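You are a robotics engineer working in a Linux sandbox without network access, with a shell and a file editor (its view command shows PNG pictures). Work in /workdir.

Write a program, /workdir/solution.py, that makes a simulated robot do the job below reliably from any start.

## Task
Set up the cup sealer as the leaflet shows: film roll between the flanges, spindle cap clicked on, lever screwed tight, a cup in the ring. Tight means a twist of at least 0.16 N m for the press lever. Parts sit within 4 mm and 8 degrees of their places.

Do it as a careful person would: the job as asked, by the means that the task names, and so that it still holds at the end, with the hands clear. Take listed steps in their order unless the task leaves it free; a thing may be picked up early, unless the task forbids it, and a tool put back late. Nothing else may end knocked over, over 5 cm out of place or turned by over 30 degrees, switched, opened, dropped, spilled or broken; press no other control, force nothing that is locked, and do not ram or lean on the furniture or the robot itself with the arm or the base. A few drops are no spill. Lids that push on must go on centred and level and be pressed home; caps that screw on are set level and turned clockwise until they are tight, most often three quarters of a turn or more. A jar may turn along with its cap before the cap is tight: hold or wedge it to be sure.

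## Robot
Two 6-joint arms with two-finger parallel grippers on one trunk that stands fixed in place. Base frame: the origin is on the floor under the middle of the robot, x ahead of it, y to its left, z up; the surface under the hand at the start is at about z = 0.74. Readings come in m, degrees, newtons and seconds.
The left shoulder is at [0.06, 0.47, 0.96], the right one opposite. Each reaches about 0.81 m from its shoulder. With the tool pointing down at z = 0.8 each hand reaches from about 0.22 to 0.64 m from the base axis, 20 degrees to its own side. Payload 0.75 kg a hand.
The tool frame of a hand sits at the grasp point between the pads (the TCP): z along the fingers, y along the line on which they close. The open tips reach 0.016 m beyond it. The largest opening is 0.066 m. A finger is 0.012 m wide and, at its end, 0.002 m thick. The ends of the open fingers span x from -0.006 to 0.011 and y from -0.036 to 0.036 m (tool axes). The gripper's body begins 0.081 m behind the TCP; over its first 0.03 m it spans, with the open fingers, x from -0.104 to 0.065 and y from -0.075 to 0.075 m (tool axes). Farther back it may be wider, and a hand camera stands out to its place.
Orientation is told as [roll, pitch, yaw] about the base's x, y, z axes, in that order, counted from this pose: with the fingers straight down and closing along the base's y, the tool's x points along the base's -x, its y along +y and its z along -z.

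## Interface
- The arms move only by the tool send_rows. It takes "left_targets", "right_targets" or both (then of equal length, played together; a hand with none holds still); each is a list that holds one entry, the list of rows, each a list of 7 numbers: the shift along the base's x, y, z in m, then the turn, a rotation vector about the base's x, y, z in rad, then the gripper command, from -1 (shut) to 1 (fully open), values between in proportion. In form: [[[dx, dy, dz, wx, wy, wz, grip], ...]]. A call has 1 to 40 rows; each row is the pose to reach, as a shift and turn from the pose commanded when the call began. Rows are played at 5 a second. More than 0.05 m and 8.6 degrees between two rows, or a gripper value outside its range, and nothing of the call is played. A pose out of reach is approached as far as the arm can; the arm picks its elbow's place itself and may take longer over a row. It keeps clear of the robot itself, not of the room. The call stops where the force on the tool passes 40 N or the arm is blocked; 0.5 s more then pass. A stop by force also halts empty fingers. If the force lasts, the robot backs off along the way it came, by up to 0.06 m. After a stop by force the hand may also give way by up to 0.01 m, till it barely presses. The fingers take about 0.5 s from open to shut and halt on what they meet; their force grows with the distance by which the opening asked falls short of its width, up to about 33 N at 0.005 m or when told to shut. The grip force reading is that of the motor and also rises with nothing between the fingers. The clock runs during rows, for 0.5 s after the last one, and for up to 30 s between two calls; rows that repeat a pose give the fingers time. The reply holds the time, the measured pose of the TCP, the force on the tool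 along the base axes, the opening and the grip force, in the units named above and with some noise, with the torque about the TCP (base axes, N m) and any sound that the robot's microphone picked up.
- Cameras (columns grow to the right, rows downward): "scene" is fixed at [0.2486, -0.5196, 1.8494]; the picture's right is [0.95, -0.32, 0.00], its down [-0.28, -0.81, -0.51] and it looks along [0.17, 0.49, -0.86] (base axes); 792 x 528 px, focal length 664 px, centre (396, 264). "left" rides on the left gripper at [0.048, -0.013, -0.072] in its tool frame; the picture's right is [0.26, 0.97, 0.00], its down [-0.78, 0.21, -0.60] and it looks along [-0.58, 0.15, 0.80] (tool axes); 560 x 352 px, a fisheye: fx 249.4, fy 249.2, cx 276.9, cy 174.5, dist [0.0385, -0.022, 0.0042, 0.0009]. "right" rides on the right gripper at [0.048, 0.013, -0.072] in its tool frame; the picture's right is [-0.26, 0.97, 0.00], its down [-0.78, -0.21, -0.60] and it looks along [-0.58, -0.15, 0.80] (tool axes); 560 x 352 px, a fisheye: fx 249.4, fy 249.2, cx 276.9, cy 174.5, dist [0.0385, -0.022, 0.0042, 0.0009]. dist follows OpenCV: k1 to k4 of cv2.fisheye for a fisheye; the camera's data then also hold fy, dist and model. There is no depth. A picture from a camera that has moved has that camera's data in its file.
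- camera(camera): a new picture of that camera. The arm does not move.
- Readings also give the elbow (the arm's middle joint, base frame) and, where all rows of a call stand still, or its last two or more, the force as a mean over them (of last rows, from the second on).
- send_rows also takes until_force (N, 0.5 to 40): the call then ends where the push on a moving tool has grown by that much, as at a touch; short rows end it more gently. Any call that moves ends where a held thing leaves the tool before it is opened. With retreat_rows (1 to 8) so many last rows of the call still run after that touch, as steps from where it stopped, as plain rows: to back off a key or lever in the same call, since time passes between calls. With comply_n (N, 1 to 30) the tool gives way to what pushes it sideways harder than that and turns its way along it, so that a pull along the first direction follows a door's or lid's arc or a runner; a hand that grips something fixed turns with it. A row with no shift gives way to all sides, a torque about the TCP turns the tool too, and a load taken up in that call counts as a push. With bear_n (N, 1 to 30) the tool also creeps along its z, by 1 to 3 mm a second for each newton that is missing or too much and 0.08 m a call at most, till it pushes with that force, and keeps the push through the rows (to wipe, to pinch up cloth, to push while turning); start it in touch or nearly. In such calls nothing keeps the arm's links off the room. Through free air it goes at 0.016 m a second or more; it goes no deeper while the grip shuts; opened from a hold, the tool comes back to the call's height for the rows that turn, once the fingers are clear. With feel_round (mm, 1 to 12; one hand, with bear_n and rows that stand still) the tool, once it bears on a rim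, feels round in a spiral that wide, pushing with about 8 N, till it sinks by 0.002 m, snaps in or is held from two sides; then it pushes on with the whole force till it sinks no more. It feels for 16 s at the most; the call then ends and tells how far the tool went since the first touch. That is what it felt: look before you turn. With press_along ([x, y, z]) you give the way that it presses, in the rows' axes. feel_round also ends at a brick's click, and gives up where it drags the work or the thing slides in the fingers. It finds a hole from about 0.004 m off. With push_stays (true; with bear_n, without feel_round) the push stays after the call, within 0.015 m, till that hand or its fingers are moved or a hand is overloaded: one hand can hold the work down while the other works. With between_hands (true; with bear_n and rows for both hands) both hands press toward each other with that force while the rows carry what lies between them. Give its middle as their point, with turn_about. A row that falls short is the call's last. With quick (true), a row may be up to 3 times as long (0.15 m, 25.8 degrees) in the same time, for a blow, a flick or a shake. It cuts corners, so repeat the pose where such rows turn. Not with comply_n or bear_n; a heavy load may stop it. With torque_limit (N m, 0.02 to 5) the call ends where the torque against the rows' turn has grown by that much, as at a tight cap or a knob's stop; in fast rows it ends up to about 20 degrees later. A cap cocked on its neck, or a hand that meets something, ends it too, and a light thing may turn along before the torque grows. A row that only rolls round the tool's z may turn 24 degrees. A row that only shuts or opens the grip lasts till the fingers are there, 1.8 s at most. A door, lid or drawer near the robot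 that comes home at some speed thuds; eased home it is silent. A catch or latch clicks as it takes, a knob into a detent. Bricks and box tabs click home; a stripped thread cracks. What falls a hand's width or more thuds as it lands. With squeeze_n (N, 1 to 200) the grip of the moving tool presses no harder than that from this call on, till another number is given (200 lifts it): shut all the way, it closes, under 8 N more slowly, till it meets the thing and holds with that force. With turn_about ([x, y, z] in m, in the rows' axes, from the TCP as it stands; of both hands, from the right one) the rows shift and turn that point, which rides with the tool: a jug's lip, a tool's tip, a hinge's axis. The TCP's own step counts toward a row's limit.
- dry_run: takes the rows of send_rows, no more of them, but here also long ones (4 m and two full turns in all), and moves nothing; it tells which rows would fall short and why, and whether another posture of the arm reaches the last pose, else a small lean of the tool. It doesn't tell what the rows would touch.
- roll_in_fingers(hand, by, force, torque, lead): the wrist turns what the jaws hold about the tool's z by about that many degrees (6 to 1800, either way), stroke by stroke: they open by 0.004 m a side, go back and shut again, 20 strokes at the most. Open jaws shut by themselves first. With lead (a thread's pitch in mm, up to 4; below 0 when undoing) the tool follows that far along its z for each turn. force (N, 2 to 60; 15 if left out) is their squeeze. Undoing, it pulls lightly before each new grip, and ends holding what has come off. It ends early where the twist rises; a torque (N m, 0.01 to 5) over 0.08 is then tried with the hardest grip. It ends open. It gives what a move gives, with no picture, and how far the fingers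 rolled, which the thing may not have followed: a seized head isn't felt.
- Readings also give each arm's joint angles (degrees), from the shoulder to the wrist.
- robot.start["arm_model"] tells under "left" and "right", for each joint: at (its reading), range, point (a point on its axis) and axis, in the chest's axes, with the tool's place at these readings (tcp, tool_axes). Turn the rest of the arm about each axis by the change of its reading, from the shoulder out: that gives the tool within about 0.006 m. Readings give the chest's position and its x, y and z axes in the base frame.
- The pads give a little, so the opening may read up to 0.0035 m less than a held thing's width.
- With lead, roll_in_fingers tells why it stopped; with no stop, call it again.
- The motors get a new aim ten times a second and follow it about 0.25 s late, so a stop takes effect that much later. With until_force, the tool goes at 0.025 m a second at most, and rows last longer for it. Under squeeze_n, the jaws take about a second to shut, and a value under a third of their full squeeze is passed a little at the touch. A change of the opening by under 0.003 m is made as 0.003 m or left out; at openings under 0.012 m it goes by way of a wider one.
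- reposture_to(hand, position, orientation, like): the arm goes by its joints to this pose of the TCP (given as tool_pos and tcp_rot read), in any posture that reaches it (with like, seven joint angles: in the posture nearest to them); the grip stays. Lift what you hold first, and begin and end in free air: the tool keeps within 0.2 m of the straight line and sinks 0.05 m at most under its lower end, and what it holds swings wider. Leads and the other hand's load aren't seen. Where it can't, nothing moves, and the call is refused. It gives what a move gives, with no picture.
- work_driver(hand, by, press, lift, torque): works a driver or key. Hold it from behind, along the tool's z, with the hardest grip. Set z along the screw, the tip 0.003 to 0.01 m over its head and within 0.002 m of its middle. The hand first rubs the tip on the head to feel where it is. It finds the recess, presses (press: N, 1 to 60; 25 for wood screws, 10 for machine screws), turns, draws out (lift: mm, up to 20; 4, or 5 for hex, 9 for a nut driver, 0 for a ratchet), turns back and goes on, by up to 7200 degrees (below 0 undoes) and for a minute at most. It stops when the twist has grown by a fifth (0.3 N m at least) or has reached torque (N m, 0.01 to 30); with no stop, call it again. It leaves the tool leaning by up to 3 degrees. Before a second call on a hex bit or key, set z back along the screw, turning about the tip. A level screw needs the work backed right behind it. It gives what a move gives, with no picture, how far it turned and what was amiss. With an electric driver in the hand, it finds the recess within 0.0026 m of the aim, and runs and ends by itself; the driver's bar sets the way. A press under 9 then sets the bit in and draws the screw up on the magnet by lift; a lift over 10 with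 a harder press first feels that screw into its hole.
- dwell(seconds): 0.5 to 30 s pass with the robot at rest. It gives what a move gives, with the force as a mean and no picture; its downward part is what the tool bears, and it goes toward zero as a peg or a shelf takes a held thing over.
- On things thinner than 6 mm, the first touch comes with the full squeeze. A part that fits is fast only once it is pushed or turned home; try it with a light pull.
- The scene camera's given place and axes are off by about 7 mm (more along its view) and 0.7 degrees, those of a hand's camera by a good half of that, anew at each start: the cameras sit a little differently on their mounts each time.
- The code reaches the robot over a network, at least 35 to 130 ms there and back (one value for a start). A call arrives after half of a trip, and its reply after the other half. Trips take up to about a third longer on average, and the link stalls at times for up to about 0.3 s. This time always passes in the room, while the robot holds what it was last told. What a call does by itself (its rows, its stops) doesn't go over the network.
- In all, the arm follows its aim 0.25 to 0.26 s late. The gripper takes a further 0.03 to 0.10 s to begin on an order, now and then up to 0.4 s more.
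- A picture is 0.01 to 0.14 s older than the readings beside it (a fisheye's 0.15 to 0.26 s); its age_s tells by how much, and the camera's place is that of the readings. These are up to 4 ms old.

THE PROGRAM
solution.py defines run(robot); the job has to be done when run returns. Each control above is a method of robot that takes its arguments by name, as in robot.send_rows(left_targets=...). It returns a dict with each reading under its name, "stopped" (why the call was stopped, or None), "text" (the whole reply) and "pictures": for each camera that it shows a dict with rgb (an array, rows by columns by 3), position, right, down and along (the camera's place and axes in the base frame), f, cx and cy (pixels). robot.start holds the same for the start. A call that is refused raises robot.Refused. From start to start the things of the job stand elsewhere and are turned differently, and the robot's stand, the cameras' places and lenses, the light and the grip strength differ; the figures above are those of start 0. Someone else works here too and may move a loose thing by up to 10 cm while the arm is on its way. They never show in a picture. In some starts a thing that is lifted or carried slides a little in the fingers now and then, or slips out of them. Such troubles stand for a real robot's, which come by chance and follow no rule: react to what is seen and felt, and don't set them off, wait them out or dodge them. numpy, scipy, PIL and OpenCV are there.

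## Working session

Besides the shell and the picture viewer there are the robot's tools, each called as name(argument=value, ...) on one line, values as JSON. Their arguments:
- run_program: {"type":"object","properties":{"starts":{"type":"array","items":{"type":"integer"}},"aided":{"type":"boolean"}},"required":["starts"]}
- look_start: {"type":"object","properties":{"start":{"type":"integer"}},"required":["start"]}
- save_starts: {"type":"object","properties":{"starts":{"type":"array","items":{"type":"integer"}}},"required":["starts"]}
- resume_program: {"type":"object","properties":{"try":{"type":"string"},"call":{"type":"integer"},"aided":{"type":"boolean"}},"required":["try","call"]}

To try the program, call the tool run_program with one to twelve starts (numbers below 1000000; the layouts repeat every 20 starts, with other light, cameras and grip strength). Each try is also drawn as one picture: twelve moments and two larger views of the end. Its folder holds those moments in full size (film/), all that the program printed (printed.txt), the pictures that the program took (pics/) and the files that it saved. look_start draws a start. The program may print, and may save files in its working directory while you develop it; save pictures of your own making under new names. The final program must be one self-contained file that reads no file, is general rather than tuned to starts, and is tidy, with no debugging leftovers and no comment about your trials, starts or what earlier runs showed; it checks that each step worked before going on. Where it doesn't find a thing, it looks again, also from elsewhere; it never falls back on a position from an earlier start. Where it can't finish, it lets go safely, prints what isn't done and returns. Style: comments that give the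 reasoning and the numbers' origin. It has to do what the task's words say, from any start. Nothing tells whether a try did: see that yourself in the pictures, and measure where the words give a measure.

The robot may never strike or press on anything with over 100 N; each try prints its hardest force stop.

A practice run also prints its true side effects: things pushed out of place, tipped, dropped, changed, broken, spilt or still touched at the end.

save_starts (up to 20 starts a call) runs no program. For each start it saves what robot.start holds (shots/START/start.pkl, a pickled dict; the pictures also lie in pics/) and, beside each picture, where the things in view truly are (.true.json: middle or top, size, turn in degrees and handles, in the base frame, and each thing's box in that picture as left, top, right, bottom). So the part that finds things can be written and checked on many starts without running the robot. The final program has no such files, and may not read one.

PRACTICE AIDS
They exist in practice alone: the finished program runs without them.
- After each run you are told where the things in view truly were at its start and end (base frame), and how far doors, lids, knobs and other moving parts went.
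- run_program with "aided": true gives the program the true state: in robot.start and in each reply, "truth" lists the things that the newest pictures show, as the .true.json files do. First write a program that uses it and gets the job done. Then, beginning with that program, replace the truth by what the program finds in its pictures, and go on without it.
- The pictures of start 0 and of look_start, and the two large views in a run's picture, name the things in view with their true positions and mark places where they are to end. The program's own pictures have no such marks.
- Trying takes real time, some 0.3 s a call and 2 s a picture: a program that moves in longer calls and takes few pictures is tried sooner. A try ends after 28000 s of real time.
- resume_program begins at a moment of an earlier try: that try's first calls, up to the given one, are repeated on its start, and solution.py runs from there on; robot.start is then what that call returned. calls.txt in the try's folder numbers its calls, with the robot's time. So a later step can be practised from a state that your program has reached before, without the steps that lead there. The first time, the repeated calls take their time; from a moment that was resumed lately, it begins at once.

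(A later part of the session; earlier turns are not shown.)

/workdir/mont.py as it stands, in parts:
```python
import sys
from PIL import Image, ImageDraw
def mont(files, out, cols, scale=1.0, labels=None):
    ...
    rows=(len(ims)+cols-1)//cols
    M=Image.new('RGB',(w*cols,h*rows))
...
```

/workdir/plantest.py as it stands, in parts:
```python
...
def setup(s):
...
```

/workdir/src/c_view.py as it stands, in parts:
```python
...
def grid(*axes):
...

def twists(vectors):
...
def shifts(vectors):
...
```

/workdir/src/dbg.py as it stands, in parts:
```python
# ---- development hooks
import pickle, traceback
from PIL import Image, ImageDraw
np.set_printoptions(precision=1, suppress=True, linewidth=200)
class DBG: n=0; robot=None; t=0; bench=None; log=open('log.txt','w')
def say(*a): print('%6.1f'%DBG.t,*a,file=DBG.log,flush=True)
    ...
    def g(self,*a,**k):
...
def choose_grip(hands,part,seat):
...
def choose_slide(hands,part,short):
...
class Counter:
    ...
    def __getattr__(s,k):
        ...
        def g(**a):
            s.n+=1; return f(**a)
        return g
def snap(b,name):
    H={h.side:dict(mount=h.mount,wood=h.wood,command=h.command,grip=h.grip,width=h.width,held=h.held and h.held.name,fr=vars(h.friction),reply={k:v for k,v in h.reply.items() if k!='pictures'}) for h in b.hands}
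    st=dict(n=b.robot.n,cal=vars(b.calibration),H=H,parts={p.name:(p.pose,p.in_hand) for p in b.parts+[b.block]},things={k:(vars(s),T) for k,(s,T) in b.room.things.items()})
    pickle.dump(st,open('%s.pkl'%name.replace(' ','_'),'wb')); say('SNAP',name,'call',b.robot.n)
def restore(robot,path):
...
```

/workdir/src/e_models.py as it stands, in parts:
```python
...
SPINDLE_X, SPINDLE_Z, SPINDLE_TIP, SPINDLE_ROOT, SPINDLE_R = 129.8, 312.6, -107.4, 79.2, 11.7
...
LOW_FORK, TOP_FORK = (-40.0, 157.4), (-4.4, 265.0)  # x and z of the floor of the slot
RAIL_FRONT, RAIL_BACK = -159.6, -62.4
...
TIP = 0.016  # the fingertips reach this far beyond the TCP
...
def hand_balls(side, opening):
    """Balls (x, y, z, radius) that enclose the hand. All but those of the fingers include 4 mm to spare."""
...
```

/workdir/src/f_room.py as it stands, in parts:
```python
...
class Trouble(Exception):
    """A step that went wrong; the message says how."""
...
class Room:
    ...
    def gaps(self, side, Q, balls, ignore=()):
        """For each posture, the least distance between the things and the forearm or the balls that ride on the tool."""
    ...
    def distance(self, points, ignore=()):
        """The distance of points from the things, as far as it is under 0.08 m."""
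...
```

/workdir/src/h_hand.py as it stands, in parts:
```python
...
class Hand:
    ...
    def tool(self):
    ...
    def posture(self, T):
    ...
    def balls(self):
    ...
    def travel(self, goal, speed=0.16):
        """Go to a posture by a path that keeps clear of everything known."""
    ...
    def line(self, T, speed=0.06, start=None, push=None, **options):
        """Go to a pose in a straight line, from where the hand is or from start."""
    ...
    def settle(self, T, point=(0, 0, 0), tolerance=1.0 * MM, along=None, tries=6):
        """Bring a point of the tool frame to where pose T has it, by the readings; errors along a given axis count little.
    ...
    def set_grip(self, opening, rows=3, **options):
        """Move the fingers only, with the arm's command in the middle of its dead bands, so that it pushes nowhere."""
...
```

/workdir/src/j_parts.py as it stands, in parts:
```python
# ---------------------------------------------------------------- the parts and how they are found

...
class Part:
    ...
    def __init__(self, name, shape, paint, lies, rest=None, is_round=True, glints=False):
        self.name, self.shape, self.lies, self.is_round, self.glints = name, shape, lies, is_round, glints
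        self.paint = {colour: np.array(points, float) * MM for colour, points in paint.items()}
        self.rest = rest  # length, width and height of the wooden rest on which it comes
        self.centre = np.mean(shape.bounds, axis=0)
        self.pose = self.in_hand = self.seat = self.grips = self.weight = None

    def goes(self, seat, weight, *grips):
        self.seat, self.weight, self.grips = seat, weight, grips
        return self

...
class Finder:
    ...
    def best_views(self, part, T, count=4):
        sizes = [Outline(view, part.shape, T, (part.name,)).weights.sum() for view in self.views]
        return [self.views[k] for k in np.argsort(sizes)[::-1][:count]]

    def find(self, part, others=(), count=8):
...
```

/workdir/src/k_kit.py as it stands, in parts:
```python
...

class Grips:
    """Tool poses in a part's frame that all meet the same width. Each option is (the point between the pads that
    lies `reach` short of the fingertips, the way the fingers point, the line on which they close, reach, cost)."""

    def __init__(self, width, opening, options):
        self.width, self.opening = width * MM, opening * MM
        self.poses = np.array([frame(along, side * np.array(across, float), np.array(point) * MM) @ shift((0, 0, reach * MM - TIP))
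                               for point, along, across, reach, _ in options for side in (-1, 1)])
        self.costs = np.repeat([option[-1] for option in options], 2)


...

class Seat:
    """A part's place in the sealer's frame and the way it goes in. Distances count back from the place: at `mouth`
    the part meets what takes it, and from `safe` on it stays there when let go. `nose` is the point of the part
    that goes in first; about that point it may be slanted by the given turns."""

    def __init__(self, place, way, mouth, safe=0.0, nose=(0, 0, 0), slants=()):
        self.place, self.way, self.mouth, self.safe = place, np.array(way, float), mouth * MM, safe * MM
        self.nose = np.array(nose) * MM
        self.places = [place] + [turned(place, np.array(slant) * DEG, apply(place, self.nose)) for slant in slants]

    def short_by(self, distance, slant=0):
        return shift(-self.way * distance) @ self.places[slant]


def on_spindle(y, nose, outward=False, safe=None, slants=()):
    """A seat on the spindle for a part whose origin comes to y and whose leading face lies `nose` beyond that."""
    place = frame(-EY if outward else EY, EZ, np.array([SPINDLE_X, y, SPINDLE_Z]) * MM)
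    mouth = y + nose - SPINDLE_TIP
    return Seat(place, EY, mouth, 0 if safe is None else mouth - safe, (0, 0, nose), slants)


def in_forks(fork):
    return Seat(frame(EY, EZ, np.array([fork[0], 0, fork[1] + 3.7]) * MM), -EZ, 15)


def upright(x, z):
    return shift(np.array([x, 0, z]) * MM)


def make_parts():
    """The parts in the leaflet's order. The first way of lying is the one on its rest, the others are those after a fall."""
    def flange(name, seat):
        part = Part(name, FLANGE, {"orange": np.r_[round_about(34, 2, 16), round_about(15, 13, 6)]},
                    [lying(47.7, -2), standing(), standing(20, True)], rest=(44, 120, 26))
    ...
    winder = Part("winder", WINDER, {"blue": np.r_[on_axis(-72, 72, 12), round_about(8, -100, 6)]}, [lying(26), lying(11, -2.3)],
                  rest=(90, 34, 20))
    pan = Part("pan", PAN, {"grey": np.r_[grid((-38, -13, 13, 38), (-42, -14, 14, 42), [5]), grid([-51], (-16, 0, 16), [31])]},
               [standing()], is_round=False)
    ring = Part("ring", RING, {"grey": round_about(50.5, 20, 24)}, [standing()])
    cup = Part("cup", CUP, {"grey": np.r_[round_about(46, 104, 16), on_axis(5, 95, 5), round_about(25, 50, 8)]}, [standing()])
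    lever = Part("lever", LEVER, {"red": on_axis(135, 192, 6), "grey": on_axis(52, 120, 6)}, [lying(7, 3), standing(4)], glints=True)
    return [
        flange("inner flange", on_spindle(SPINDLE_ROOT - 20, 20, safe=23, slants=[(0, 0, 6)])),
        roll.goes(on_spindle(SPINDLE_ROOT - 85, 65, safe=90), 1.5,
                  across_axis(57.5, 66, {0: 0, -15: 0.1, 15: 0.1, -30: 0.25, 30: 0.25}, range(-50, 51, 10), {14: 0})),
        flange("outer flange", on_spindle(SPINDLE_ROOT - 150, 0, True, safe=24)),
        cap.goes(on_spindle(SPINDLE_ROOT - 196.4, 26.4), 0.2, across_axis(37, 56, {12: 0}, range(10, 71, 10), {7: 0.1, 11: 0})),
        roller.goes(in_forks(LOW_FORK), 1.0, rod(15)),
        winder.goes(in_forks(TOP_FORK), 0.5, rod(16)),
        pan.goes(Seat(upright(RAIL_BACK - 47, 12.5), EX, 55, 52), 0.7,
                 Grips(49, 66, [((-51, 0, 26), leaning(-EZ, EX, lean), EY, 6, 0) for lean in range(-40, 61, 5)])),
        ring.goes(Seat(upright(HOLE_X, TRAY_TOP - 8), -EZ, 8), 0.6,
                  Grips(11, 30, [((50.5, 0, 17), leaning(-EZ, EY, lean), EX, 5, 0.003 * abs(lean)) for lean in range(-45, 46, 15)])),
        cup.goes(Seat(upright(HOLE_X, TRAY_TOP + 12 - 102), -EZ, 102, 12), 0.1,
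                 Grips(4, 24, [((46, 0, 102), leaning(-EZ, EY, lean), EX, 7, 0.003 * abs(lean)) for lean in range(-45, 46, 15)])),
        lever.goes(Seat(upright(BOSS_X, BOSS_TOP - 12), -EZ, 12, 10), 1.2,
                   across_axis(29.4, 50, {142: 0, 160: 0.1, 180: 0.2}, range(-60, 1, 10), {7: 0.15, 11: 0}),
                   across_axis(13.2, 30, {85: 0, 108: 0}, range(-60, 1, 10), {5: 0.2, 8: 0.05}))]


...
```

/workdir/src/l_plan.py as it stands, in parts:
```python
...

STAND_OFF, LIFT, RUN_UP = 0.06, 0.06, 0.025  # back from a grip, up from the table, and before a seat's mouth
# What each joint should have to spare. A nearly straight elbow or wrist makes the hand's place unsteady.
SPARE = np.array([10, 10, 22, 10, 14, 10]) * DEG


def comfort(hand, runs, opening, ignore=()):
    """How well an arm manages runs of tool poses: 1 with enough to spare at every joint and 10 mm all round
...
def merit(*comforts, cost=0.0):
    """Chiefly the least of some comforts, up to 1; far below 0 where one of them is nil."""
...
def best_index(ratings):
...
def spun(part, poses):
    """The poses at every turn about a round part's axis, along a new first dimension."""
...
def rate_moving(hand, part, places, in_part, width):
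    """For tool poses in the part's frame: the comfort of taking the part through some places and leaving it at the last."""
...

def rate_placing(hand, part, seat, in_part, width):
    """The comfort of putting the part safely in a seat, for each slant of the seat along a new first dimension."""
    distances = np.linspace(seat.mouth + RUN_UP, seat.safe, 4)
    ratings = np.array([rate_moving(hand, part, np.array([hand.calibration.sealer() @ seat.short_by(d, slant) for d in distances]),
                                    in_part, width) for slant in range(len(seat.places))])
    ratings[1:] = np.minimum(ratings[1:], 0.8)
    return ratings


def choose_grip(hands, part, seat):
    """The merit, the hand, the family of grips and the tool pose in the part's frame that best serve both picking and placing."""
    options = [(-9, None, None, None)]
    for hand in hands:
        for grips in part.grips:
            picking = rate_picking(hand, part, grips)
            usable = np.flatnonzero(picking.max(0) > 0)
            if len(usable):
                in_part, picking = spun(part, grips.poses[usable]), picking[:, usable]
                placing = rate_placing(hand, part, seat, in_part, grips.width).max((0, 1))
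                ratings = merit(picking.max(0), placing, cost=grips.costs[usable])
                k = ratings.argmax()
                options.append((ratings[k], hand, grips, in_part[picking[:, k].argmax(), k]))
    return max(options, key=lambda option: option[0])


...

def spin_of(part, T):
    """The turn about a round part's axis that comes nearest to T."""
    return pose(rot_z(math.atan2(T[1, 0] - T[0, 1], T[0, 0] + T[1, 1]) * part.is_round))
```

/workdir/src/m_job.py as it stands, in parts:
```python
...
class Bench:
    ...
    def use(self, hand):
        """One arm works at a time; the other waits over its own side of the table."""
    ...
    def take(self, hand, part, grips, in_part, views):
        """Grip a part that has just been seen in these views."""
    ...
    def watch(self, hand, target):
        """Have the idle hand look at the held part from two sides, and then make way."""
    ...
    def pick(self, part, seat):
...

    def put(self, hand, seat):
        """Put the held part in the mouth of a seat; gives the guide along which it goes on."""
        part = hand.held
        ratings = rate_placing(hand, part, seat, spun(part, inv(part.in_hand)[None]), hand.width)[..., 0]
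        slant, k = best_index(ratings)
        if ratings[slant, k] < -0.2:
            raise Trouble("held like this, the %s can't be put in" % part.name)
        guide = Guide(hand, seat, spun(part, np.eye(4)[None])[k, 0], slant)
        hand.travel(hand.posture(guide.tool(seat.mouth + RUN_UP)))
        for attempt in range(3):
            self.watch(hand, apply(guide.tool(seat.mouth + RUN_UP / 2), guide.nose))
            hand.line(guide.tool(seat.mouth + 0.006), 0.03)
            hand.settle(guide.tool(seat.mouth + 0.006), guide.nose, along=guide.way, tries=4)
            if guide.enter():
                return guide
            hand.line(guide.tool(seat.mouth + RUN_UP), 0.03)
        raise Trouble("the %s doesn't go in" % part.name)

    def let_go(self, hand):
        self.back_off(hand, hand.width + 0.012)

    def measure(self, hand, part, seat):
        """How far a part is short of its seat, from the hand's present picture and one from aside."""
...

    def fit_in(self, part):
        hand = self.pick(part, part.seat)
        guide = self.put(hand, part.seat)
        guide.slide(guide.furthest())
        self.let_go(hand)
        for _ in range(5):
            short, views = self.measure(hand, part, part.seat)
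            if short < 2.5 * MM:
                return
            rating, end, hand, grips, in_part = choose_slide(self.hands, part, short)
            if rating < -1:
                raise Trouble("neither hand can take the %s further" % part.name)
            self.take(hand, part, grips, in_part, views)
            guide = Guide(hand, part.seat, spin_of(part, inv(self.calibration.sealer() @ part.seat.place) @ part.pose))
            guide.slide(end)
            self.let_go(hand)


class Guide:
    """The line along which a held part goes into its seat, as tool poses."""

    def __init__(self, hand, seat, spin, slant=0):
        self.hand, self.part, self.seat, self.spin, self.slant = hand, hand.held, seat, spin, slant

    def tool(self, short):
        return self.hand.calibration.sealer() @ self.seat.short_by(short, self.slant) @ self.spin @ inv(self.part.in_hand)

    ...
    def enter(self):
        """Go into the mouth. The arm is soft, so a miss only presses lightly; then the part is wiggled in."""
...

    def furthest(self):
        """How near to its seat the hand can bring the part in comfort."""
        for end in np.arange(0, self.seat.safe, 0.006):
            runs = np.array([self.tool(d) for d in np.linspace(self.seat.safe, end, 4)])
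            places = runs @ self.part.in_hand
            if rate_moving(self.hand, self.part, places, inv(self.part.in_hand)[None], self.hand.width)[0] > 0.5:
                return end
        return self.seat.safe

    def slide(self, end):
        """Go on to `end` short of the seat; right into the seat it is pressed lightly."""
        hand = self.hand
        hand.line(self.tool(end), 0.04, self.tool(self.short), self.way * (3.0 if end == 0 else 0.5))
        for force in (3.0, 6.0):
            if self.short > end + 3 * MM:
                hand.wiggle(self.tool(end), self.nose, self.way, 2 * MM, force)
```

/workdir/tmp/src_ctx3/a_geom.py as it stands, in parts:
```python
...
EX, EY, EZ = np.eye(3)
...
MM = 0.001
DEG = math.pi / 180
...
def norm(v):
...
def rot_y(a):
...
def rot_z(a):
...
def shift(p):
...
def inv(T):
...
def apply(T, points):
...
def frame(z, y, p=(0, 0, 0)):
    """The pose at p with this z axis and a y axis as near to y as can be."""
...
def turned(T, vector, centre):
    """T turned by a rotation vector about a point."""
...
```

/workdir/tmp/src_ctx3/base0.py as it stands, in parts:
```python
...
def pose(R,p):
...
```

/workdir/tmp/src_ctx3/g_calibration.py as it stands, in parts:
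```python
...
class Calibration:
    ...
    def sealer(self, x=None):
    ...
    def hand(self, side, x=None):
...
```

```bash
cd /workdir; ls runs | tail -1; grep -v "travel\|fit f\|  line\|  settle" runs/017*/log.txt | cut -c1-190 | tail -n +12
```

```text
017_start2
 258.3   grip 3.2 force 29.6
 261.8  slide to 0.0: short -0.2
 263.2   grip 16.1 force 0.0
 272.3 SNAP inner flange call 93
 272.3 choose film roll 1.00 right 0 p [-2.  0.  0.] z [ 1. -0.  0.]
 286.5 choose film roll 1.03 right 0 p [-1.9 -0.3 -0.3] z [1.  0.2 0.2]
 310.1   grip 56.7 force 29.7
 353.9  enter True depth 9.9
 358.4  slide to 54.0: short 53.2
 359.9   grip 66.1 force 0.1
 367.0 slide film roll 0.95 to 0 right 0 p [ -1.7  -0.3 -16. ] z [0.9 0.2 0.5]
 384.4   grip 57.4 force 29.6
 388.0  slide to 0.0: short -1.4
 389.4   grip 66.1 force 0.1
 400.3 slide film roll 1.00 to 0 right 0 p [ -1.9   0.  -15.7] z [ 0.9 -0.   0.3]
 416.6   grip 57.0 force 29.7
 418.7  slide to 0.0: short 0.9
 420.1   grip 66.1 force 0.1
 430.4 slide film roll 0.99 to 0 right 0 p [ -1.9   0.  -15.7] z [ 0.9 -0.   0.3]
 445.9   grip 56.7 force 30.6
 447.8  slide to 0.0: short -0.2
 449.3   grip 66.1 force 0.1
 459.6 SNAP film roll call 162
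 459.6 choose outer flange 1.09 right 1 p [-7.5  0.  16.7] z [ 0.9 -0.  -0.3]
 467.3 choose outer flange 1.09 right 1 p [-7.4 -1.3 16.7] z [ 0.9  0.2 -0.3]
 489.4   grip 36.7 force 30.1
 532.9  enter True depth 10.3
 535.5  slide to 0.0: short 0.2
 537.0   grip 48.6 force 0.1
 546.0 SNAP outer flange call 192
 546.0 choose cap 1.11 right 0 p [-4.9  0.  11.1] z [ 1.  -0.   0.2]
 551.1 choose cap 1.11 right 0 p [-4.9  0.  11.1] z [ 1.  -0.   0.2]
 564.0   grip 36.0 force 29.7
 602.3  enter True depth 6.5
 604.4  slide to 0.0: short 1.5
 604.4 SNAP capon call 211
 606.8 press 6 short 1.2 [ 1.8 -1.2 -0.8] [ 6.2 -3.6  3.8] ['stopped', 'text', 'time', 'chest position', 'chest axes', 'pictures']
 609.3 press 9 short 0.6 [ 2.2 -0.7 -1. ] [ 4.1 -7.7  2.9] ['stopped', 'text', 'time', 'chest position', 'chest axes', 'pictures']
 611.8 press 12 short 0.3 [ 2.5 -0.3 -0.8] [  4.6 -11.8   3.7] ['stopped', 'text', 'time', 'chest position', 'chest axes', 'pictures']
 614.3 press 15 short -0.2 [ 2.6  0.1 -0.1] [ -7.7 -26.5  -3.9] ['stopped', 'text', 'time', 'chest position', 'chest axes', 'pictures']
 616.7   TEXT heard: snap
 616.7 press 18 short -1.7 [ 2.6  1.6 -0.9] [ -4.7 -23.8   2.1] ['stopped', 'text', 'time', 'chest position', 'chest axes', 'heard', 'pictures']
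 619.2 press 21 short -3.0 [ 2.6  2.9 -0.8] [ -6.1 -27.2   0.9] ['stopped', 'text', 'time', 'chest position', 'chest axes', 'pictures']
 621.9 press 24 short -4.7 [ 2.8  4.6 -0.9] [ -2.4 -25.    3.8] ['stopped', 'text', 'time', 'chest position', 'chest axes', 'pictures']
 624.5 press 27 short -5.1 [ 3.   4.9 -0.9] [-11.8 -36.   -0.4] ['stopped', 'text', 'time', 'chest position', 'chest axes', 'pictures']
 628.6   grip 49.0 force 0.0
 637.2 SNAP cap call 225
 637.2 choose roller 0.74 left 0 p [ -6.4  -2.3 -56.2] z [ 0.9  0.3 -0.3]
 654.0 choose roller 0.74 left 0 p [ -6.4  -2.3 -56.2] z [ 0.9  0.3 -0.3]
 676.9   grip 14.7 force 29.6
```

```bash
cd /workdir && tail -14 runs/017*/log.txt | cut -c1-190; ls runs/017*/film; ls runs/017*/f0*.jpg | tail -3
```

```text
 637.2 choose roller 0.74 left 0 p [ -6.4  -2.3 -56.2] z [ 0.9  0.3 -0.3]
 645.4   travel r [  0. -24.  96.   0. 108.   0.] err [ 0.2 -0.4 -0.  -0.1 -0.1  0.2]
 654.0   travel l [ 29.  57.  39. -15.  71. 145.] err [ 0.2  0.2 -0.2  0.   0.   0.2]
 654.0   fit f031 fit<close_fit share 0.64 support 67 z [-0.   0.   0.  -0.4 -0.4 -0.7] sealer 0.83/56
 654.0 choose roller 0.74 left 0 p [ -6.4  -2.3 -56.2] z [ 0.9  0.3 -0.3]
 666.4   travel l [ 25.  47.  67. -25.  55. -56.] err [-0.1  0.3  0.1  0.   0.2 -0.1]
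 666.4   fit f032 fit<close_fit share 0.62 support 132 z [-0.   0.  -0.   0.3 -0.1  0.2] sealer 0.83/56 -
 669.0   line l err [ 1.1 -1.1  0.4] F [ 6.6 -2.6 -0.5] q [ 24.  51.  64. -25.  53. -57.]
 670.5   settle 0.3 [-0.  -0.2  0.5]
 673.6   line l err [ 0.1 -0.3  2.1] F [ 2.6 -1.3 -0.1] q [ 23.  55.  61. -26.  52. -57.]
 675.1   settle 0.8 [-0.3 -0.3 -0.6]
 676.9   grip 14.7 force 29.6
 680.2   line l err [0.  0.3 1. ] F [ 3.  -1.5 -1.2] q [ 23.  49.  61. -24.  57. -60.]
 680.2   fit f033 check_hold<pick share 0.61 support 81 z [-0.1  0.   0.  -0.3  0.6  0.8] sealer -
00_0s.png
01_28s.png
02_58s.png
03_89s.png
04_119s.png
05_165s.png
06_221s.png
07_287s.png
08_363s.png
09_460s.png
10_573s.png
11_680s.png
runs/017_start2/f031.jpg
runs/017_start2/f032.jpg
runs/017_start2/f033.jpg
```

View /workdir/runs/017_start2/film.png

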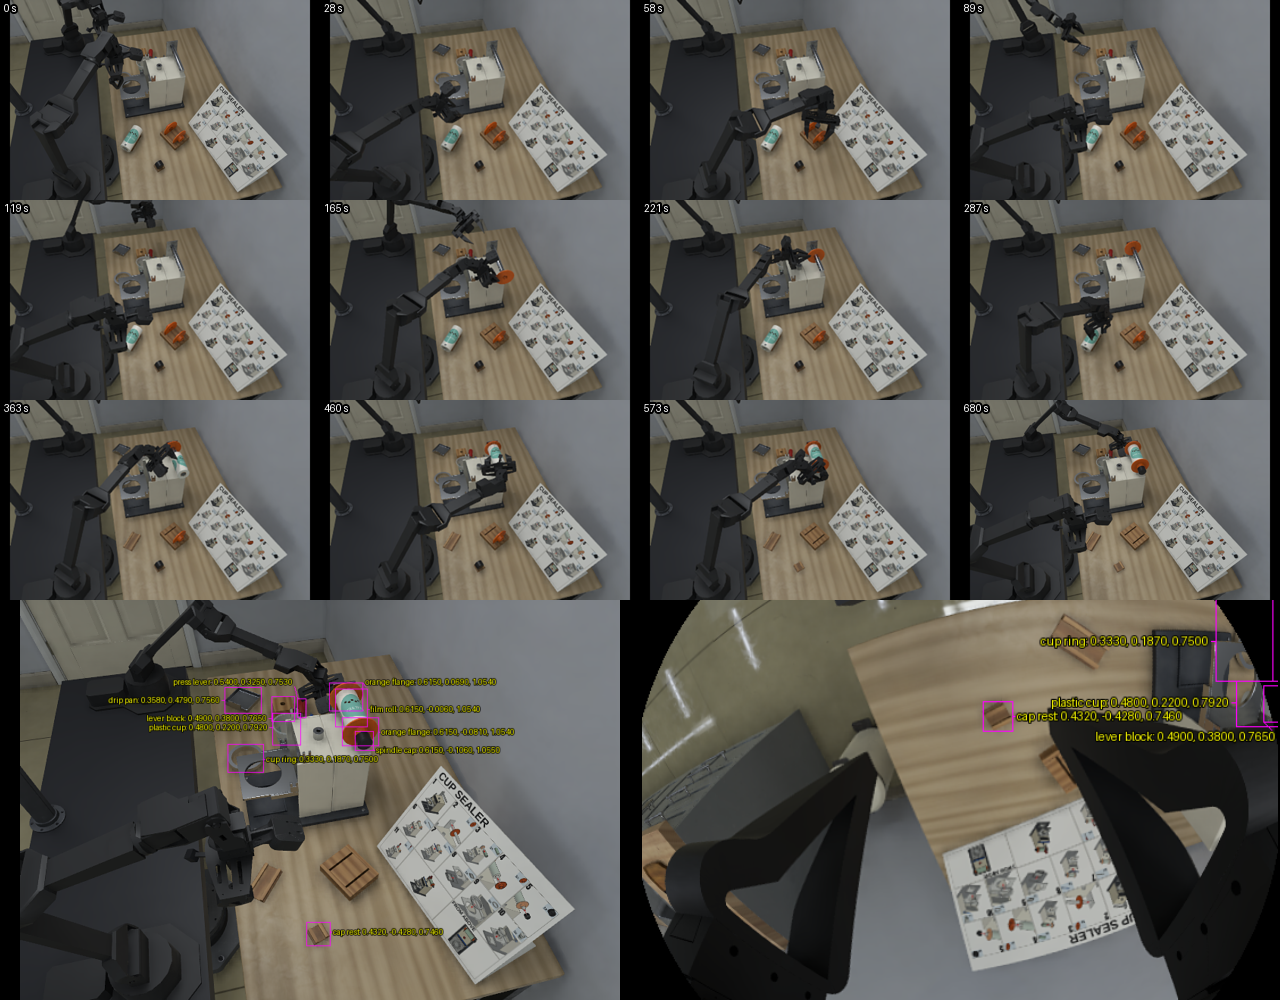

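```bash
cd /workdir && for d in runs/010_start1[1-9] runs/015* runs/016* runs/017*; do echo $d $(stat -c '%y' $d/solution.py | cut -c12-19) $(ls -tr $d/pics | head -1 | xargs -I{} stat -c '%y' $d/pics/{} | cut -c12-19) $(stat -c '%y' $d/calls.txt| cut -c12-19) $(wc -l < $d/calls.txt); done; cat dev.py; ls -l --time-style=full-iso runs/017*/*.pkl | cut -c40-
```

```text
runs/010_start11 05:03:05 00:00:00 00:00:00 40
runs/010_start12 05:03:05 00:00:00 00:00:00 40
runs/010_start13 05:03:02 00:00:00 00:00:00 40
runs/010_start14 05:03:05 00:00:00 00:00:00 40
runs/010_start15 05:02:51 00:00:00 00:00:00 42
runs/010_start16 05:03:15 00:00:00 00:00:00 42
runs/010_start17 05:02:52 00:00:00 00:00:00 42
runs/010_start18 05:02:51 00:00:00 00:00:00 41
runs/010_start19 05:02:52 00:00:00 00:00:00 40
runs/015_start1 05:51:28 00:00:00 00:00:00 220
runs/016_start2 06:02:09 00:00:00 00:00:00 84
runs/017_start2 06:06:27 00:00:00 00:00:00 238
# dev helpers: loads src modules into this namespace
import pickle,json,sys,os,time,glob
for f in ['head']+sorted(os.path.basename(p)[:-3] for p in glob.glob('/workdir/src/[a-z]_*.py')):
    exec(compile(open(f'/workdir/src/{f}.py').read(),f'/workdir/src/{f}.py','exec'))
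from PIL import Image, ImageDraw
from mont import mont
np.set_printoptions(precision=4,suppress=True,linewidth=170)
def overlay(view,items,scale=2,crop=None,flip=True,ignore=()):
    im=cv2.resize(view.rgb,None,fx=scale,fy=scale,interpolation=cv2.INTER_CUBIC).copy()
    cols=[(0,255,0),(255,0,255),(0,255,255),(255,255,0),(255,60,60),(80,120,255)]
    allp=[]
    for i,(shape,M) in enumerate(items):
        o=Outline(view,shape,M,ignore); allp.append(o.pixels)
        for p in o.pixels:
            q=(p+.5)*scale-.5
            cv2.circle(im,(int(q[0]*16),int(q[1]*16)),12,cols[i%6],-1,cv2.LINE_AA,4)
    I=Image.fromarray(im)
    if crop=='auto':
        p=np.concatenate(allp)
        if len(p): c=(p.min(0)+p.max(0))/2; w=max((p.max(0)-p.min(0)).max()/2+12,30); crop=(c[0]-w,c[1]-w,c[0]+w,c[1]+w)
        else: crop=None
    if crop is not None: I=I.crop([int(c*scale) for c in crop])
    return I.rotate(180) if flip and view.dist is not None else I
-28 06:14:34.082361945 +0000 runs/017_start2/cap.pkl
-28 06:14:02.893597616 +0000 runs/017_start2/capon.pkl
-28 06:11:53.152031560 +0000 runs/017_start2/film_roll.pkl
-28 06:09:38.069952161 +0000 runs/017_start2/inner_flange.pkl
-28 06:13:04.113499440 +0000 runs/017_start2/outer_flange.pkl
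```

```bash
cd /workdir && cat > off.py <<'E'
# offline restore of a snapshot: b=off('017*/cap')
import os; os.environ['OMP_NUM_THREADS']=os.environ['OPENBLAS_NUM_THREADS']='1'
exec(open('/workdir/dev.py').read())
os.makedirs('/workdir/tmp/o',exist_ok=True); os.chdir('/workdir/tmp/o'); exec(open('/workdir/src/dbg.py').read()); os.chdir('/workdir')
class Fake: start=None; Refused=Exception
def off(path): return restore(Fake,path)
E
cat > t.py <<'E'
exec(open('off.py').read())
b=off('017*/cap'); p=b.P['roller']
t=time.time(); r,h,g,ip=choose_grip(b.hands,p,p.seat); print(time.time()-t)
h.held=p; p.in_hand=inv(ip); h.opening=.015
ratings = rate_placing(h, p, p.seat, spun(p, inv(p.in_hand)[None]), g.width)[..., 0]; print(ratings.round(1))
s,k=best_index(ratings); G=Guide(h,p.seat,spun(p,np.eye(4)[None])[k,0],s); T=G.tool(p.seat.mouth+RUN_UP); q=h.posture(T); print(q/DEG,T[:3,2],T[:3,3]*1000)
b.room.own['left']+=('roller',)
print(b.room.gaps('left',q,h.balls())*1000)
q0=h.posture(shift(EZ*.06)@p.pose@ip); print(q0/DEG,b.room.gaps('left',q0,h.balls())*1000)
for n in b.room.things:
    print(n,b.room.gaps('left',np.array([q0,q]),h.balls(),[m for m in b.room.things if m!=n])*1000,end='; ')
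E
python3 t.py
```

```text
0.9968702793121338
[[-2.4 -2.7 -3.  -3.2 -3.5 -3.7 -3.9 -4.1 -4.1 -4.2 -3.3 -2.1 -1.2 -0.4 -3.2 -3.1 -1.5 -1.5 -1.7 -0.3 -1.2  0.1  1.   0.2 -0.6 -0.6 -0.6 -0.6 -0.6 -0.6 -0.7 -1.  -1.2 -1.5 -1.7 -2. ]]
[ 59.4  45.9  46.1 -18.8  60.1 150.1] [ 0.5 -0.3 -0.8] [440.  -61.4 947. ]
[4.4]
[ 22.9  49.1  60.2 -23.9  58.  -60.4] [34.]
furniture [34. 34.]; sealer [34.   4.4]; leaflet [34. 34.]; right hand [34. 34.]; right forearm [34. 34.]; right upper arm [34. 34.]; left hand [34. 34.]; left forearm [34. 34.]; left upper arm [34. 34.]; inner flange [34. 34.]; inner flange rest [34. 34.]; film roll [34. 34.]; film roll rest [34. 34.]; outer flange [34. 34.]; outer flange rest [34. 34.]; cap [34. 34.]; cap rest [34. 34.]; roller [34. 34.]; roller rest [34. 34.]; winder [34. 34.]; winder rest [34. 34.]; pan [34. 34.]; ring [34. 34.]; cup [34. 34.]; lever [34. 34.]; block [34. 34.]; 
```

```bash
cd /workdir && python3 - <<'E'
p='src/k_kit.py'; s=open(p).read()
a=s.index('class Seat:'); b=s.index('def upright')
s=s[:a]+'''class Seat:
    """A part's place in the sealer's frame and the way it goes in. Distances count back from the place: at `mouth`
    the part meets what takes it, and from `safe` on it stays there when let go. `nose` is the point of the part
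    that goes in first. The run-up is reached from `aside`. `others` are (place, worth) that will do as well."""

    def __init__(self, place, way, mouth, safe=0.0, nose=(0, 0, 0), aside=(0, 0, 0), others=()):
        self.place, self.way, self.mouth, self.safe = place, np.array(way, float), mouth * MM, safe * MM
        self.nose, self.aside = np.array(nose) * MM, np.array(aside) * MM
        self.places, self.worths = zip((place, 2.0), *others)

    def short_by(self, distance, variant=0):
        return shift(-self.way * distance) @ self.places[variant]

    def approach(self, variant):
        """The places through which the part goes until it is safe."""
        run = [self.short_by(d, variant) for d in np.linspace(self.mouth + RUN_UP, self.safe, 4)]
        return np.array([shift(self.aside) @ run[0]] * bool(self.aside.any()) + run)


def on_spindle(y, nose, outward=False, safe=None, slant=0):
    """A seat on the spindle for a part whose origin comes to y and whose leading face lies `nose` beyond that."""
    place = frame(-EY if outward else EY, EZ, np.array([SPINDLE_X, y, SPINDLE_Z]) * MM)
    mouth = y + nose - SPINDLE_TIP
    others = [(turned(place, EZ * slant * DEG, apply(place, EZ * nose * MM)), 0.8)] if slant else []
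    return Seat(place, EY, mouth, 0 if safe is None else mouth - safe, (0, 0, nose), others=others)


def in_forks(fork, either_way, aside):
    place = frame(EY, EZ, np.array([fork[0], 0, fork[1] + 3.7]) * MM)
    return Seat(place, -EZ, 15, aside=aside, others=[(place @ pose(rot_y(math.pi)), 2.0)] * either_way)


'''+s[b:]
s=s.replace("safe=23, slants=[(0, 0, 6)])","safe=23, slant=6)")
s=s.replace("in_forks(LOW_FORK)","in_forks(LOW_FORK, True, (-30, 0, 10))").replace("in_forks(TOP_FORK)","in_forks(TOP_FORK, False, (0, 0, 0))")
s=s.replace('''        pan.goes(Seat(upright(RAIL_BACK - 47, 12.5), EX, 55, 52), 0.7,
''','''        pan.goes(Seat(upright(RAIL_BACK - 47, 12.5), EX, 95, 55), 0.7,
''')
s=s.replace('''    return [
        flange("inner''','''    # The pan is set down between the rails as far in as the tray lets the hand go; at 160 mm it barely stands on the base.
    pan.entry = Seat(upright(-130, 12.5), -EZ, 5.3, aside=(-20, 0, 15),
                     others=[(upright(-140, 12.5), 1.5), (upright(-150, 12.5), 0.9), (upright(-159, 12.5), 0.5)])
    return [
        flange("inner''')
open(p,'w').write(s)

p='src/j_parts.py'; s=open(p).read()
s=s.replace("self.pose = self.in_hand = self.seat = self.grips = self.weight = None","self.pose = self.in_hand = self.seat = self.entry = self.grips = self.weight = None")
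s=s.replace("        self.seat, self.weight, self.grips = seat, weight, grips\n","        self.seat, self.entry, self.weight, self.grips = seat, self.entry or seat, weight, grips\n")
open(p,'w').write(s)

p='src/l_plan.py'; s=open(p).read()
a=s.index('def rate_placing'); b=s.index('def choose_grip')
s=s[:a]+'''def rate_placing(hand, part, seat, in_part, width):
    """The comfort of putting the part safely in a seat, for each of the seat's variants along a new first dimension."""
    return np.array([np.minimum(rate_moving(hand, part, hand.calibration.sealer() @ seat.approach(variant), in_part, width), worth)
                     for variant, worth in enumerate(seat.worths)])


'''+s[b:]
s=s.replace("STAND_OFF, LIFT, RUN_UP = 0.06, 0.06, 0.025  # back from a grip, up from the table, and before a seat's mouth\n","")
open(p,'w').write(s)
p='src/k_kit.py'; s=open(p).read()
s=s.replace("class Grips:","STAND_OFF, LIFT, RUN_UP = 0.06, 0.06, 0.025  # back from a grip, up from the table, and before a seat's mouth\n\n\nclass Grips:",1)
open(p,'w').write(s)
E
cat plantest.py
```

```text
from dev import *
P=pickle.load(open('tmp/poses.pkl','rb'))
class FH:
    def __init__(s,side,room,cal): s.side,s.room,s.calibration=side,room,cal
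    def posture(s,T): return inverse(s.side,T)
def setup(s):
    p=P[s]; S=p['sealer']; cal=Calibration(S[0,3],S[1,3],math.atan2(S[1,0],S[0,0])); room=Room()
    room.things['sealer']=(SEALER,S); room.things['leaflet']=(LEAFLET,p['leaflet']); room.things['block']=(BLOCK,p['block'])
    parts=make_parts(); p=dict(p)
    if p['inner flange'][1,2]<0: p['inner flange'],p['outer flange']=p['outer flange'],p['inner flange']
    for q in parts:
        q.pose=p[q.name].copy()
        if q.name in('film roll','cap') and q.pose[1,2]<0:
            m=np.mean(q.shape.bounds,axis=0); q.pose=q.pose@shift(m)@pose(rot_x(math.pi))@shift(-m)
        if q.name not in('lever',): q.pose[2,3]=TABLE+q.lies[0][2,3]
        room.things[q.name]=(q.shape,q.pose)
        if q.its_rest(): room.things[q.name+' rest']=q.its_rest()
    return parts,room,cal,[FH(x,room,cal) for x in('left','right')]
if __name__=='__main__':
  for s in map(int,sys.argv[1:]):
    parts,room,cal,hands=setup(s); out=[]; t=time.time()
    for q in parts:
        try:
            r,h,g,G,info=choose_grip(hands,q); out.append('%s %s%d %.1f/%.1f/%.2f'%(q.name[:4],h.side[0],q.grips.index(g),*info))
        except Trouble as e: out.append(q.name[:4]+' ---------')
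        room.things[q.name]=(q.shape,cal.sealer()@q.seat.place)
    print('%2d'%s,' |'.join(out),'%.0fs'%(time.time()-t),flush=True)
```

```bash
cd /workdir && python3 - <<'E'
p='src/k_kit.py'; s=open(p).read()
s=s.replace('''    that goes in first. The run-up is reached from `aside`. `others` are (place, worth) that will do as well."""

    def __init__(self, place, way, mouth, safe=0.0, nose=(0, 0, 0), aside=(0, 0, 0), others=()):
        self.place, self.way, self.mouth, self.safe = place, np.array(way, float), mouth * MM, safe * MM
''','''    that goes in first. The run-up is reached from `aside`. `others` are (place, worth) that will do as well.
    A screw is safe only after a clockwise `turn`."""

    def __init__(self, place, way, mouth, safe=0.0, nose=(0, 0, 0), aside=(0, 0, 0), others=(), turn=0):
        self.place, self.way, self.mouth, self.safe, self.turn = place, np.array(way, float), mouth * MM, safe * MM, turn
''')
s=s.replace('''        return np.array([shift(self.aside) @ run[0]] * bool(self.aside.any()) + run)
''','''        turns = [run[-1] @ pose(rot_z(-a * DEG)) for a in range(20, self.turn + 1, 20)]
        return np.array([shift(self.aside) @ run[0]] * bool(self.aside.any()) + run + turns)
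''')
s=s.replace("-EZ, 12, 10), 1.2,","-EZ, 12, 10, turn=40), 1.2,")
s=s.replace('''    # The pan is set down between''','''    cap.buttons, pan.buttons = np.zeros((1, 3)), grid([-52.5], (-17, 0, 17), [23]) * MM
    # The pan is set down between''')
open(p,'w').write(s)
p='src/j_parts.py'; s=open(p).read()
s=s.replace("        self.centre = np.mean(shape.bounds, axis=0)\n","        self.centre = np.mean(shape.bounds, axis=0)\n        self.buttons = ()  # where a fingertip may push it home\n")
open(p,'w').write(s)

p='src/l_plan.py'; s=open(p).read()
a=s.index('def spin_of')
s=s[:a]+'''def choose_poke(hands, part, short):
    """The merit, the hand and the tool pose with which shut fingertips best touch a part to push it home."""
    way = hands[0].calibration.sealer()[:3, :3] @ part.seat.way
    leans = [(lean, a) for lean in range(0, 81, 10) for a in np.arange(0, 360, 360 / max(1, round(30 * math.sin(lean * DEG))))]
    turns = np.array([frame(way, EZ) @ pose(rot_z(a * DEG) @ rot_y(lean * DEG)) for lean, a in leans])
    turns = (turns[:, None] @ twists(np.outer(np.arange(0, 360, 15) * DEG, (0, 0, 1, 0, 0, 0)))).reshape(-1, 4, 4)
    costs = 0.3 * (1 - turns[:, :3, 2] @ way)
    options = [(-9, None, None)]
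    for hand in hands:
        for button in apply(part.pose, part.buttons):
            tools = shift(button - 3 * MM * way) @ turns @ shift((-3.5 * MM, 0, 2 * MM - TIP))
            runs = shifts(np.outer((-RUN_UP, 0, short / 2, short + 3 * MM), way)) @ tools[:, None]
            ratings = merit(comfort(hand, runs, 0.0, (part.name,)), cost=costs + 5 * norm(button - apply(part.pose, part.buttons.mean(0))))
            options.append((ratings.max(), hand, tools[ratings.argmax()]))
    return max(options, key=lambda option: option[0])


'''+s[a:]
open(p,'w').write(s)

p='src/m_job.py'; s=open(p).read()
a=s.index('    def put(self'); b=s.index('    def let_go')
s=s[:a]+'''    def put(self, hand, seat):
        """Put the held part in the mouth of a seat; gives the guide along which it goes on."""
        part = hand.held
        ratings = rate_placing(hand, part, seat, spun(part, inv(part.in_hand)[None]), hand.width)[..., 0]
        variant, k = best_index(ratings)
        if ratings[variant, k] < -0.2:
            raise Trouble("held like this, the %s can't be put in" % part.name)
        guide = Guide(hand, seat, spun(part, np.eye(4)[None])[k, 0], variant)
        hand.travel(hand.posture(shift(self.calibration.sealer()[:3, :3] @ seat.aside) @ guide.tool(seat.mouth + RUN_UP)))
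        for attempt in range(3):
            self.watch(hand, apply(part.pose, seat.nose))
            if seat.aside.any():
                hand.line(guide.tool(seat.mouth + RUN_UP), 0.04)
            hand.line(guide.tool(seat.mouth + 0.006), 0.03)
            hand.settle(guide.tool(seat.mouth + 0.006), guide.nose, along=guide.way, tries=4)
            if guide.enter():
                return guide
            hand.line(guide.tool(seat.mouth + RUN_UP), 0.03)
        raise Trouble("the %s doesn't go in" % part.name)

'''+s[b:]
a=s.index('    def fit_in(self'); b=s.index('class Guide')
s=s[:a]+'''    def poke(self, hand, part, tool, short, force):
        """Push a part home with the shut fingertips."""
        way = self.calibration.sealer()[:3, :3] @ part.seat.way
        self.use(hand).set_grip(0.0)
        hand.travel(hand.posture(shift(-RUN_UP * way) @ tool))
        hand.line(shift(-0.008 * way) @ tool, 0.03)
        hand.settle(shift(-0.008 * way) @ tool, along=way, tolerance=1.5 * MM, tries=2)
        hand.line(shift((short + 3 * MM) * way) @ tool, 0.02, push=force * way)
        hand.line(shift(-RUN_UP * way) @ tool, 0.04)

    def fit_in(self, part):
        hand = self.pick(part, part.entry)
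        guide = self.put(hand, part.entry)
        if part.entry is not part.seat:
            guide.slide(0.0)
            guide = Guide(hand, part.seat, np.eye(4))
        guide.slide(guide.furthest())
        self.let_go(hand)
        for _ in range(5):
            short, views = self.measure(hand, part, part.seat)
            if short < 2.5 * MM:
                return
            if len(part.buttons):
                rating, hand, tool = choose_poke(self.hands, part, short)
                if rating < -1:
                    raise Trouble("neither hand can push the %s further" % part.name)
                self.poke(hand, part, tool, short, 2.0)
                part.pose = self.calibration.sealer() @ part.seat.place
                continue
            rating, end, hand, grips, in_part = choose_slide(self.hands, part, short)
            if rating < -1:
                raise Trouble("neither hand can take the %s further" % part.name)
            self.take(hand, part, grips, in_part, views)
            guide = Guide(hand, part.seat, spin_of(part, inv(self.calibration.sealer() @ part.seat.place) @ part.pose))
            guide.slide(end)
            self.let_go(hand)


'''+s[b:]
s=s.replace("slant","variant")
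a=s.index('    def furthest'); b=s.index('    def slide')
s=s[:a]+'''    def furthest(self):
        """How near to its seat the hand can bring the part in comfort."""
        safe = min(self.seat.safe, self.short)
        for end in np.arange(0, safe, 0.006):
            places = np.array([self.tool(d) for d in np.linspace(safe, end, 4)]) @ self.part.in_hand
            if rate_moving(self.hand, self.part, places, inv(self.part.in_hand)[None], self.hand.width)[0] > 0.5:
                return end
        return max(safe, 0.0)

'''+s[b:]
open(p,'w').write(s)

p='src/dbg.py'; s=open(p).read()
s=s.replace('''            s.n+=1; return f(**a)
''','''            s.n+=1; t=time.time(); r=f(**a); WALL[k]=WALL.get(k,0)+time.time()-t; return r
''').replace("import pickle, traceback\n","import pickle, traceback, time, resource\nWALL={}; T0=time.time()\ndef usage(): return 'wall %.0f cpu %.0f rss %.0f MB '%(time.time()-T0,time.process_time(),resource.getrusage(0).ru_maxrss/1024)+' '.join('%s %.0f'%kv for kv in WALL.items())\n")
s=s.replace("say('SNAP',name,'call',b.robot.n)","say('SNAP',name,'call',b.robot.n,usage())")
s+='''_cp=choose_poke
def choose_poke(hands,part,short):
    r=_cp(hands,part,short)
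    if r[1]: say('poke',part.name,'%.2f'%r[0],r[1].side,'z',r[2][:3,2],'x',r[2][:3,0])
    return r
'''
open(p,'w').write(s)
E
cat > t.py <<'E'
exec(open('plantest.py').read().split("if __name__")[0])
for s in range(20):
    parts,room,cal,hands=setup(s); out=[]; t=time.time()
    for q in parts:
        if parts.index(q)>=4:
            r,h,g,ip=choose_grip(hands,q,q.entry)
            if r>-1:
                pl=rate_placing(h,q,q.entry,spun(q,ip[None]),g.width)[...,0]; v=best_index(pl)[0]
                o='%s %s%d %.2f v%d'%(q.name[:4],h.side[0],q.grips.index(g),r,v)
                if q.name in('roller','winder','lever'): o+=' z%.0f'%(apply(ip,(0,0,.008))[2]*1000)
                if q.name=='lever': o+=' n%d l%.0f'%((pl>.5).sum(),np.degrees(np.arcsin(ip[2,2])))
            else: o=q.name[:4]+' -----------'
            if q.name=='pan':
                q.pose=cal.sealer()@q.entry.places[2]; r,h,T=choose_poke(hands,q,.04); o+=' poke %s %.2f'%(h and h.side[0],r)
            out.append(o)
        room.things[q.name]=(q.shape,cal.sealer()@q.seat.place)
    print('%2d'%s,'|'.join(out),'%.0fs'%(time.time()-t),flush=True)
E
export OMP_NUM_THREADS=1 OPENBLAS_NUM_THREADS=1; python3 t.py
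```

```text
 0 roll l0 0.78 v1 z-58|wind l0 0.81 v0 z58|pan ----------- poke None -9.00|ring l0 1.11 v0|cup l0 1.11 v0|leve l0 1.16 v0 z142 n4 l0 13s
 1 roll l0 0.79 v0 z58|wind l0 0.80 v0 z58|pan l0 0.43 v3 poke None -9.00|ring l0 1.12 v0|cup l0 1.11 v0|leve l0 1.08 v0 z140 n5 l-40 10s
 2 roll l0 0.79 v0 z58|wind l0 0.79 v0 z58|pan l0 0.80 v0 poke None -9.00|ring l0 1.12 v0|cup l0 1.07 v0|leve l1 0.51 v0 z85 n0 l0 8s
 3 roll l0 0.78 v0 z58|wind l0 0.81 v0 z58|pan l0 0.44 v3 poke r -0.02|ring l0 1.11 v0|cup l0 1.11 v0|leve l1 1.07 v0 z108 n3 l0 11s
 4 roll l0 0.79 v1 z-58|wind l0 0.80 v0 z58|pan l0 1.13 v1 poke r -0.27|ring l0 1.12 v0|cup l0 1.11 v0|leve l0 1.09 v0 z140 n4 l-30 11s
 5 roll l0 0.72 v1 z-58|wind l0 0.80 v0 z58|pan l0 0.43 v3 poke None -9.00|ring l0 1.12 v0|cup l0 1.11 v0|leve l1 0.93 v0 z108 n2 l0 8s
 6 roll l0 0.39 v0 z-58|wind l0 0.81 v0 z58|pan l0 1.00 v2 poke None -9.00|ring l0 1.12 v0|cup l0 1.11 v0|leve l0 0.97 v0 z142 n3 l0 8s
 7 roll l0 0.72 v0 z58|wind l0 0.76 v0 z58|pan l0 1.14 v1 poke None -9.00|ring l0 1.12 v0|cup l0 1.11 v0|leve l1 1.03 v0 z108 n4 l-40 9s
 8 roll l0 0.42 v1 z-58|wind l0 0.79 v0 z58|pan l0 1.13 v1 poke None -9.00|ring l0 1.12 v0|cup l0 1.07 v0|leve l1 1.04 v0 z108 n3 l-30 8s
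 9 roll l0 -0.03 v1 z-58|wind l0 0.81 v0 z58|pan l0 1.12 v1 poke None -9.00|ring l0 1.12 v0|cup l0 1.11 v0|leve l0 1.14 v0 z142 n3 l0 9s
10 roll l0 0.79 v0 z58|wind l0 0.81 v0 z58|pan l0 0.43 v3 poke None -9.00|ring l0 1.11 v0|cup l0 1.11 v0|leve l0 0.95 v0 z142 n2 l-10 10s
11 roll l0 0.58 v0 z-58|wind l0 0.81 v0 z58|pan l0 1.14 v1 poke l -0.05|ring l0 1.12 v0|cup l0 1.11 v0|leve l1 1.08 v0 z85 n3 l0 9s
12 roll l0 0.78 v1 z-58|wind l0 0.81 v0 z58|pan l0 0.44 v3 poke None -9.00|ring l0 1.12 v0|cup l0 1.11 v0|leve l0 1.08 v0 z140 n7 l-30 11s
13 roll l0 0.68 v0 z-58|wind l0 0.81 v0 z58|pan l0 1.13 v1 poke None -9.00|ring l0 1.09 v0|cup l0 1.11 v0|leve l0 0.97 v0 z142 n5 l0 9s
14 roll l0 0.59 v1 z58|wind l0 0.80 v0 z58|pan l0 0.57 v3 poke r 0.11|ring l0 1.12 v0|cup l0 1.11 v0|leve l0 1.14 v0 z142 n3 l0 9s
15 roll l0 0.78 v1 z-58|wind l0 0.78 v0 z2|pan ----------- poke r -0.14|ring l0 1.12 v0|cup l0 1.11 v0|leve l1 1.00 v0 z108 n2 l-20 9s
16 roll l0 0.79 v0 z58|wind l0 0.80 v0 z58|pan l0 1.14 v1 poke r -0.14|ring l0 1.11 v0|cup l0 1.11 v0|leve l1 0.94 v0 z85 n3 l0 9s
17 roll l0 0.79 v0 z58|wind l0 0.81 v0 z58|pan l0 1.08 v0 poke None -9.00|ring l0 1.10 v0|cup l0 1.11 v0|leve l0 1.09 v0 z140 n5 l-40 12s
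18 roll l0 0.78 v1 z-58|wind l0 0.80 v0 z58|pan l0 1.11 v1 poke None -9.00|ring l0 1.12 v0|cup l0 1.11 v0|leve l1 1.00 v0 z108 n2 l0 10s
19 roll l0 0.79 v0 z58|wind l0 0.81 v0 z58|pan l0 1.14 v1 poke None -9.00|ring l0 1.12 v0|cup l0 1.11 v0|leve l0 1.03 v0 z140 n4 l-40 12s
```

```bash
cd /workdir && cat > t.py <<'E'
exec(open('plantest.py').read().split("if __name__")[0])
parts,room,cal,hands=setup(7); q=parts[6]; q.pose=cal.sealer()@q.entry.places[2]; print(cal.sealer()[:3,3])
h=hands[0]; button=apply(q.pose,q.buttons[1])+EX*.04
for z in ((.6,-.4,-.7),(.7,0,-.7),(.8,-.2,-.5),(.5,-.7,-.5),(.6,.3,-.7)):
  for sg in (1,-1):
    T=frame(z,sg*np.cross(z,EZ),button)@shift((-3.5*MM,0,2*MM-TIP)); Q=h.posture(T); B=hand_balls('left',0)
    P=apply(T,B[:,:3]); out=[]
    for n in('sealer','furniture'):
        d=room.things[n][0].distance(apply(inv(room.things[n][1]),P))-B[:,3]; out.append('%s %.0f #%d'%(n,d.min()*1000,d.argmin()))
    print(z,sg,(Q/DEG).round(),out,room.gaps('left',Q,B,('pan',))*1000)
E
python3 t.py
```

```text
[0.4835 0.0539 0.74  ]
(0.6, -0.4, -0.7) 1 [  68.   32.  119. -113.   26.  -39.] ['sealer -13 #49', 'furniture -16 #47'] [-16.0633]
(0.6, -0.4, -0.7) -1 [  68.   31.  118. -111.   26.  138.] ['sealer -4 #34', 'furniture 25 #35'] [-3.5565]
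(0.7, 0, -0.7) 1 [ 76.  40. 100. -65.  49. -56.] ['sealer -2 #49', 'furniture -38 #46'] [-37.5123]
(0.7, 0, -0.7) -1 [ 75.  39. 100. -64.  49. 123.] ['sealer 19 #1', 'furniture 19 #50'] [18.7425]
(0.8, -0.2, -0.5) 1 [ 78.  41. 111. -97.  50. -33.] ['sealer 16 #49', 'furniture -25 #48'] [-25.0247]
(0.8, -0.2, -0.5) -1 [ 77.  40. 111. -97.  50. 146.] ['sealer 19 #1', 'furniture -10 #44'] [-9.5988]
(0.5, -0.7, -0.5) 1 [  60.   36.  128. -173.   44.   -2.] ['sealer -11 #49', 'furniture -4 #46'] [-10.9467]
(0.5, -0.7, -0.5) -1 [  60.   35.  128. -173.   43.  178.] ['sealer 9 #48', 'furniture 13 #45'] [8.9539]
(0.6, 0.3, -0.7) 1 [ 75.  49.  79. -46.  71. -55.] ['sealer -1 #49', 'furniture -24 #46'] [-23.8315]
(0.6, 0.3, -0.7) -1 [ 75.  48.  80. -46.  70. 125.] ['sealer -2 #28', 'furniture 30 #41'] [-2.4215]
```

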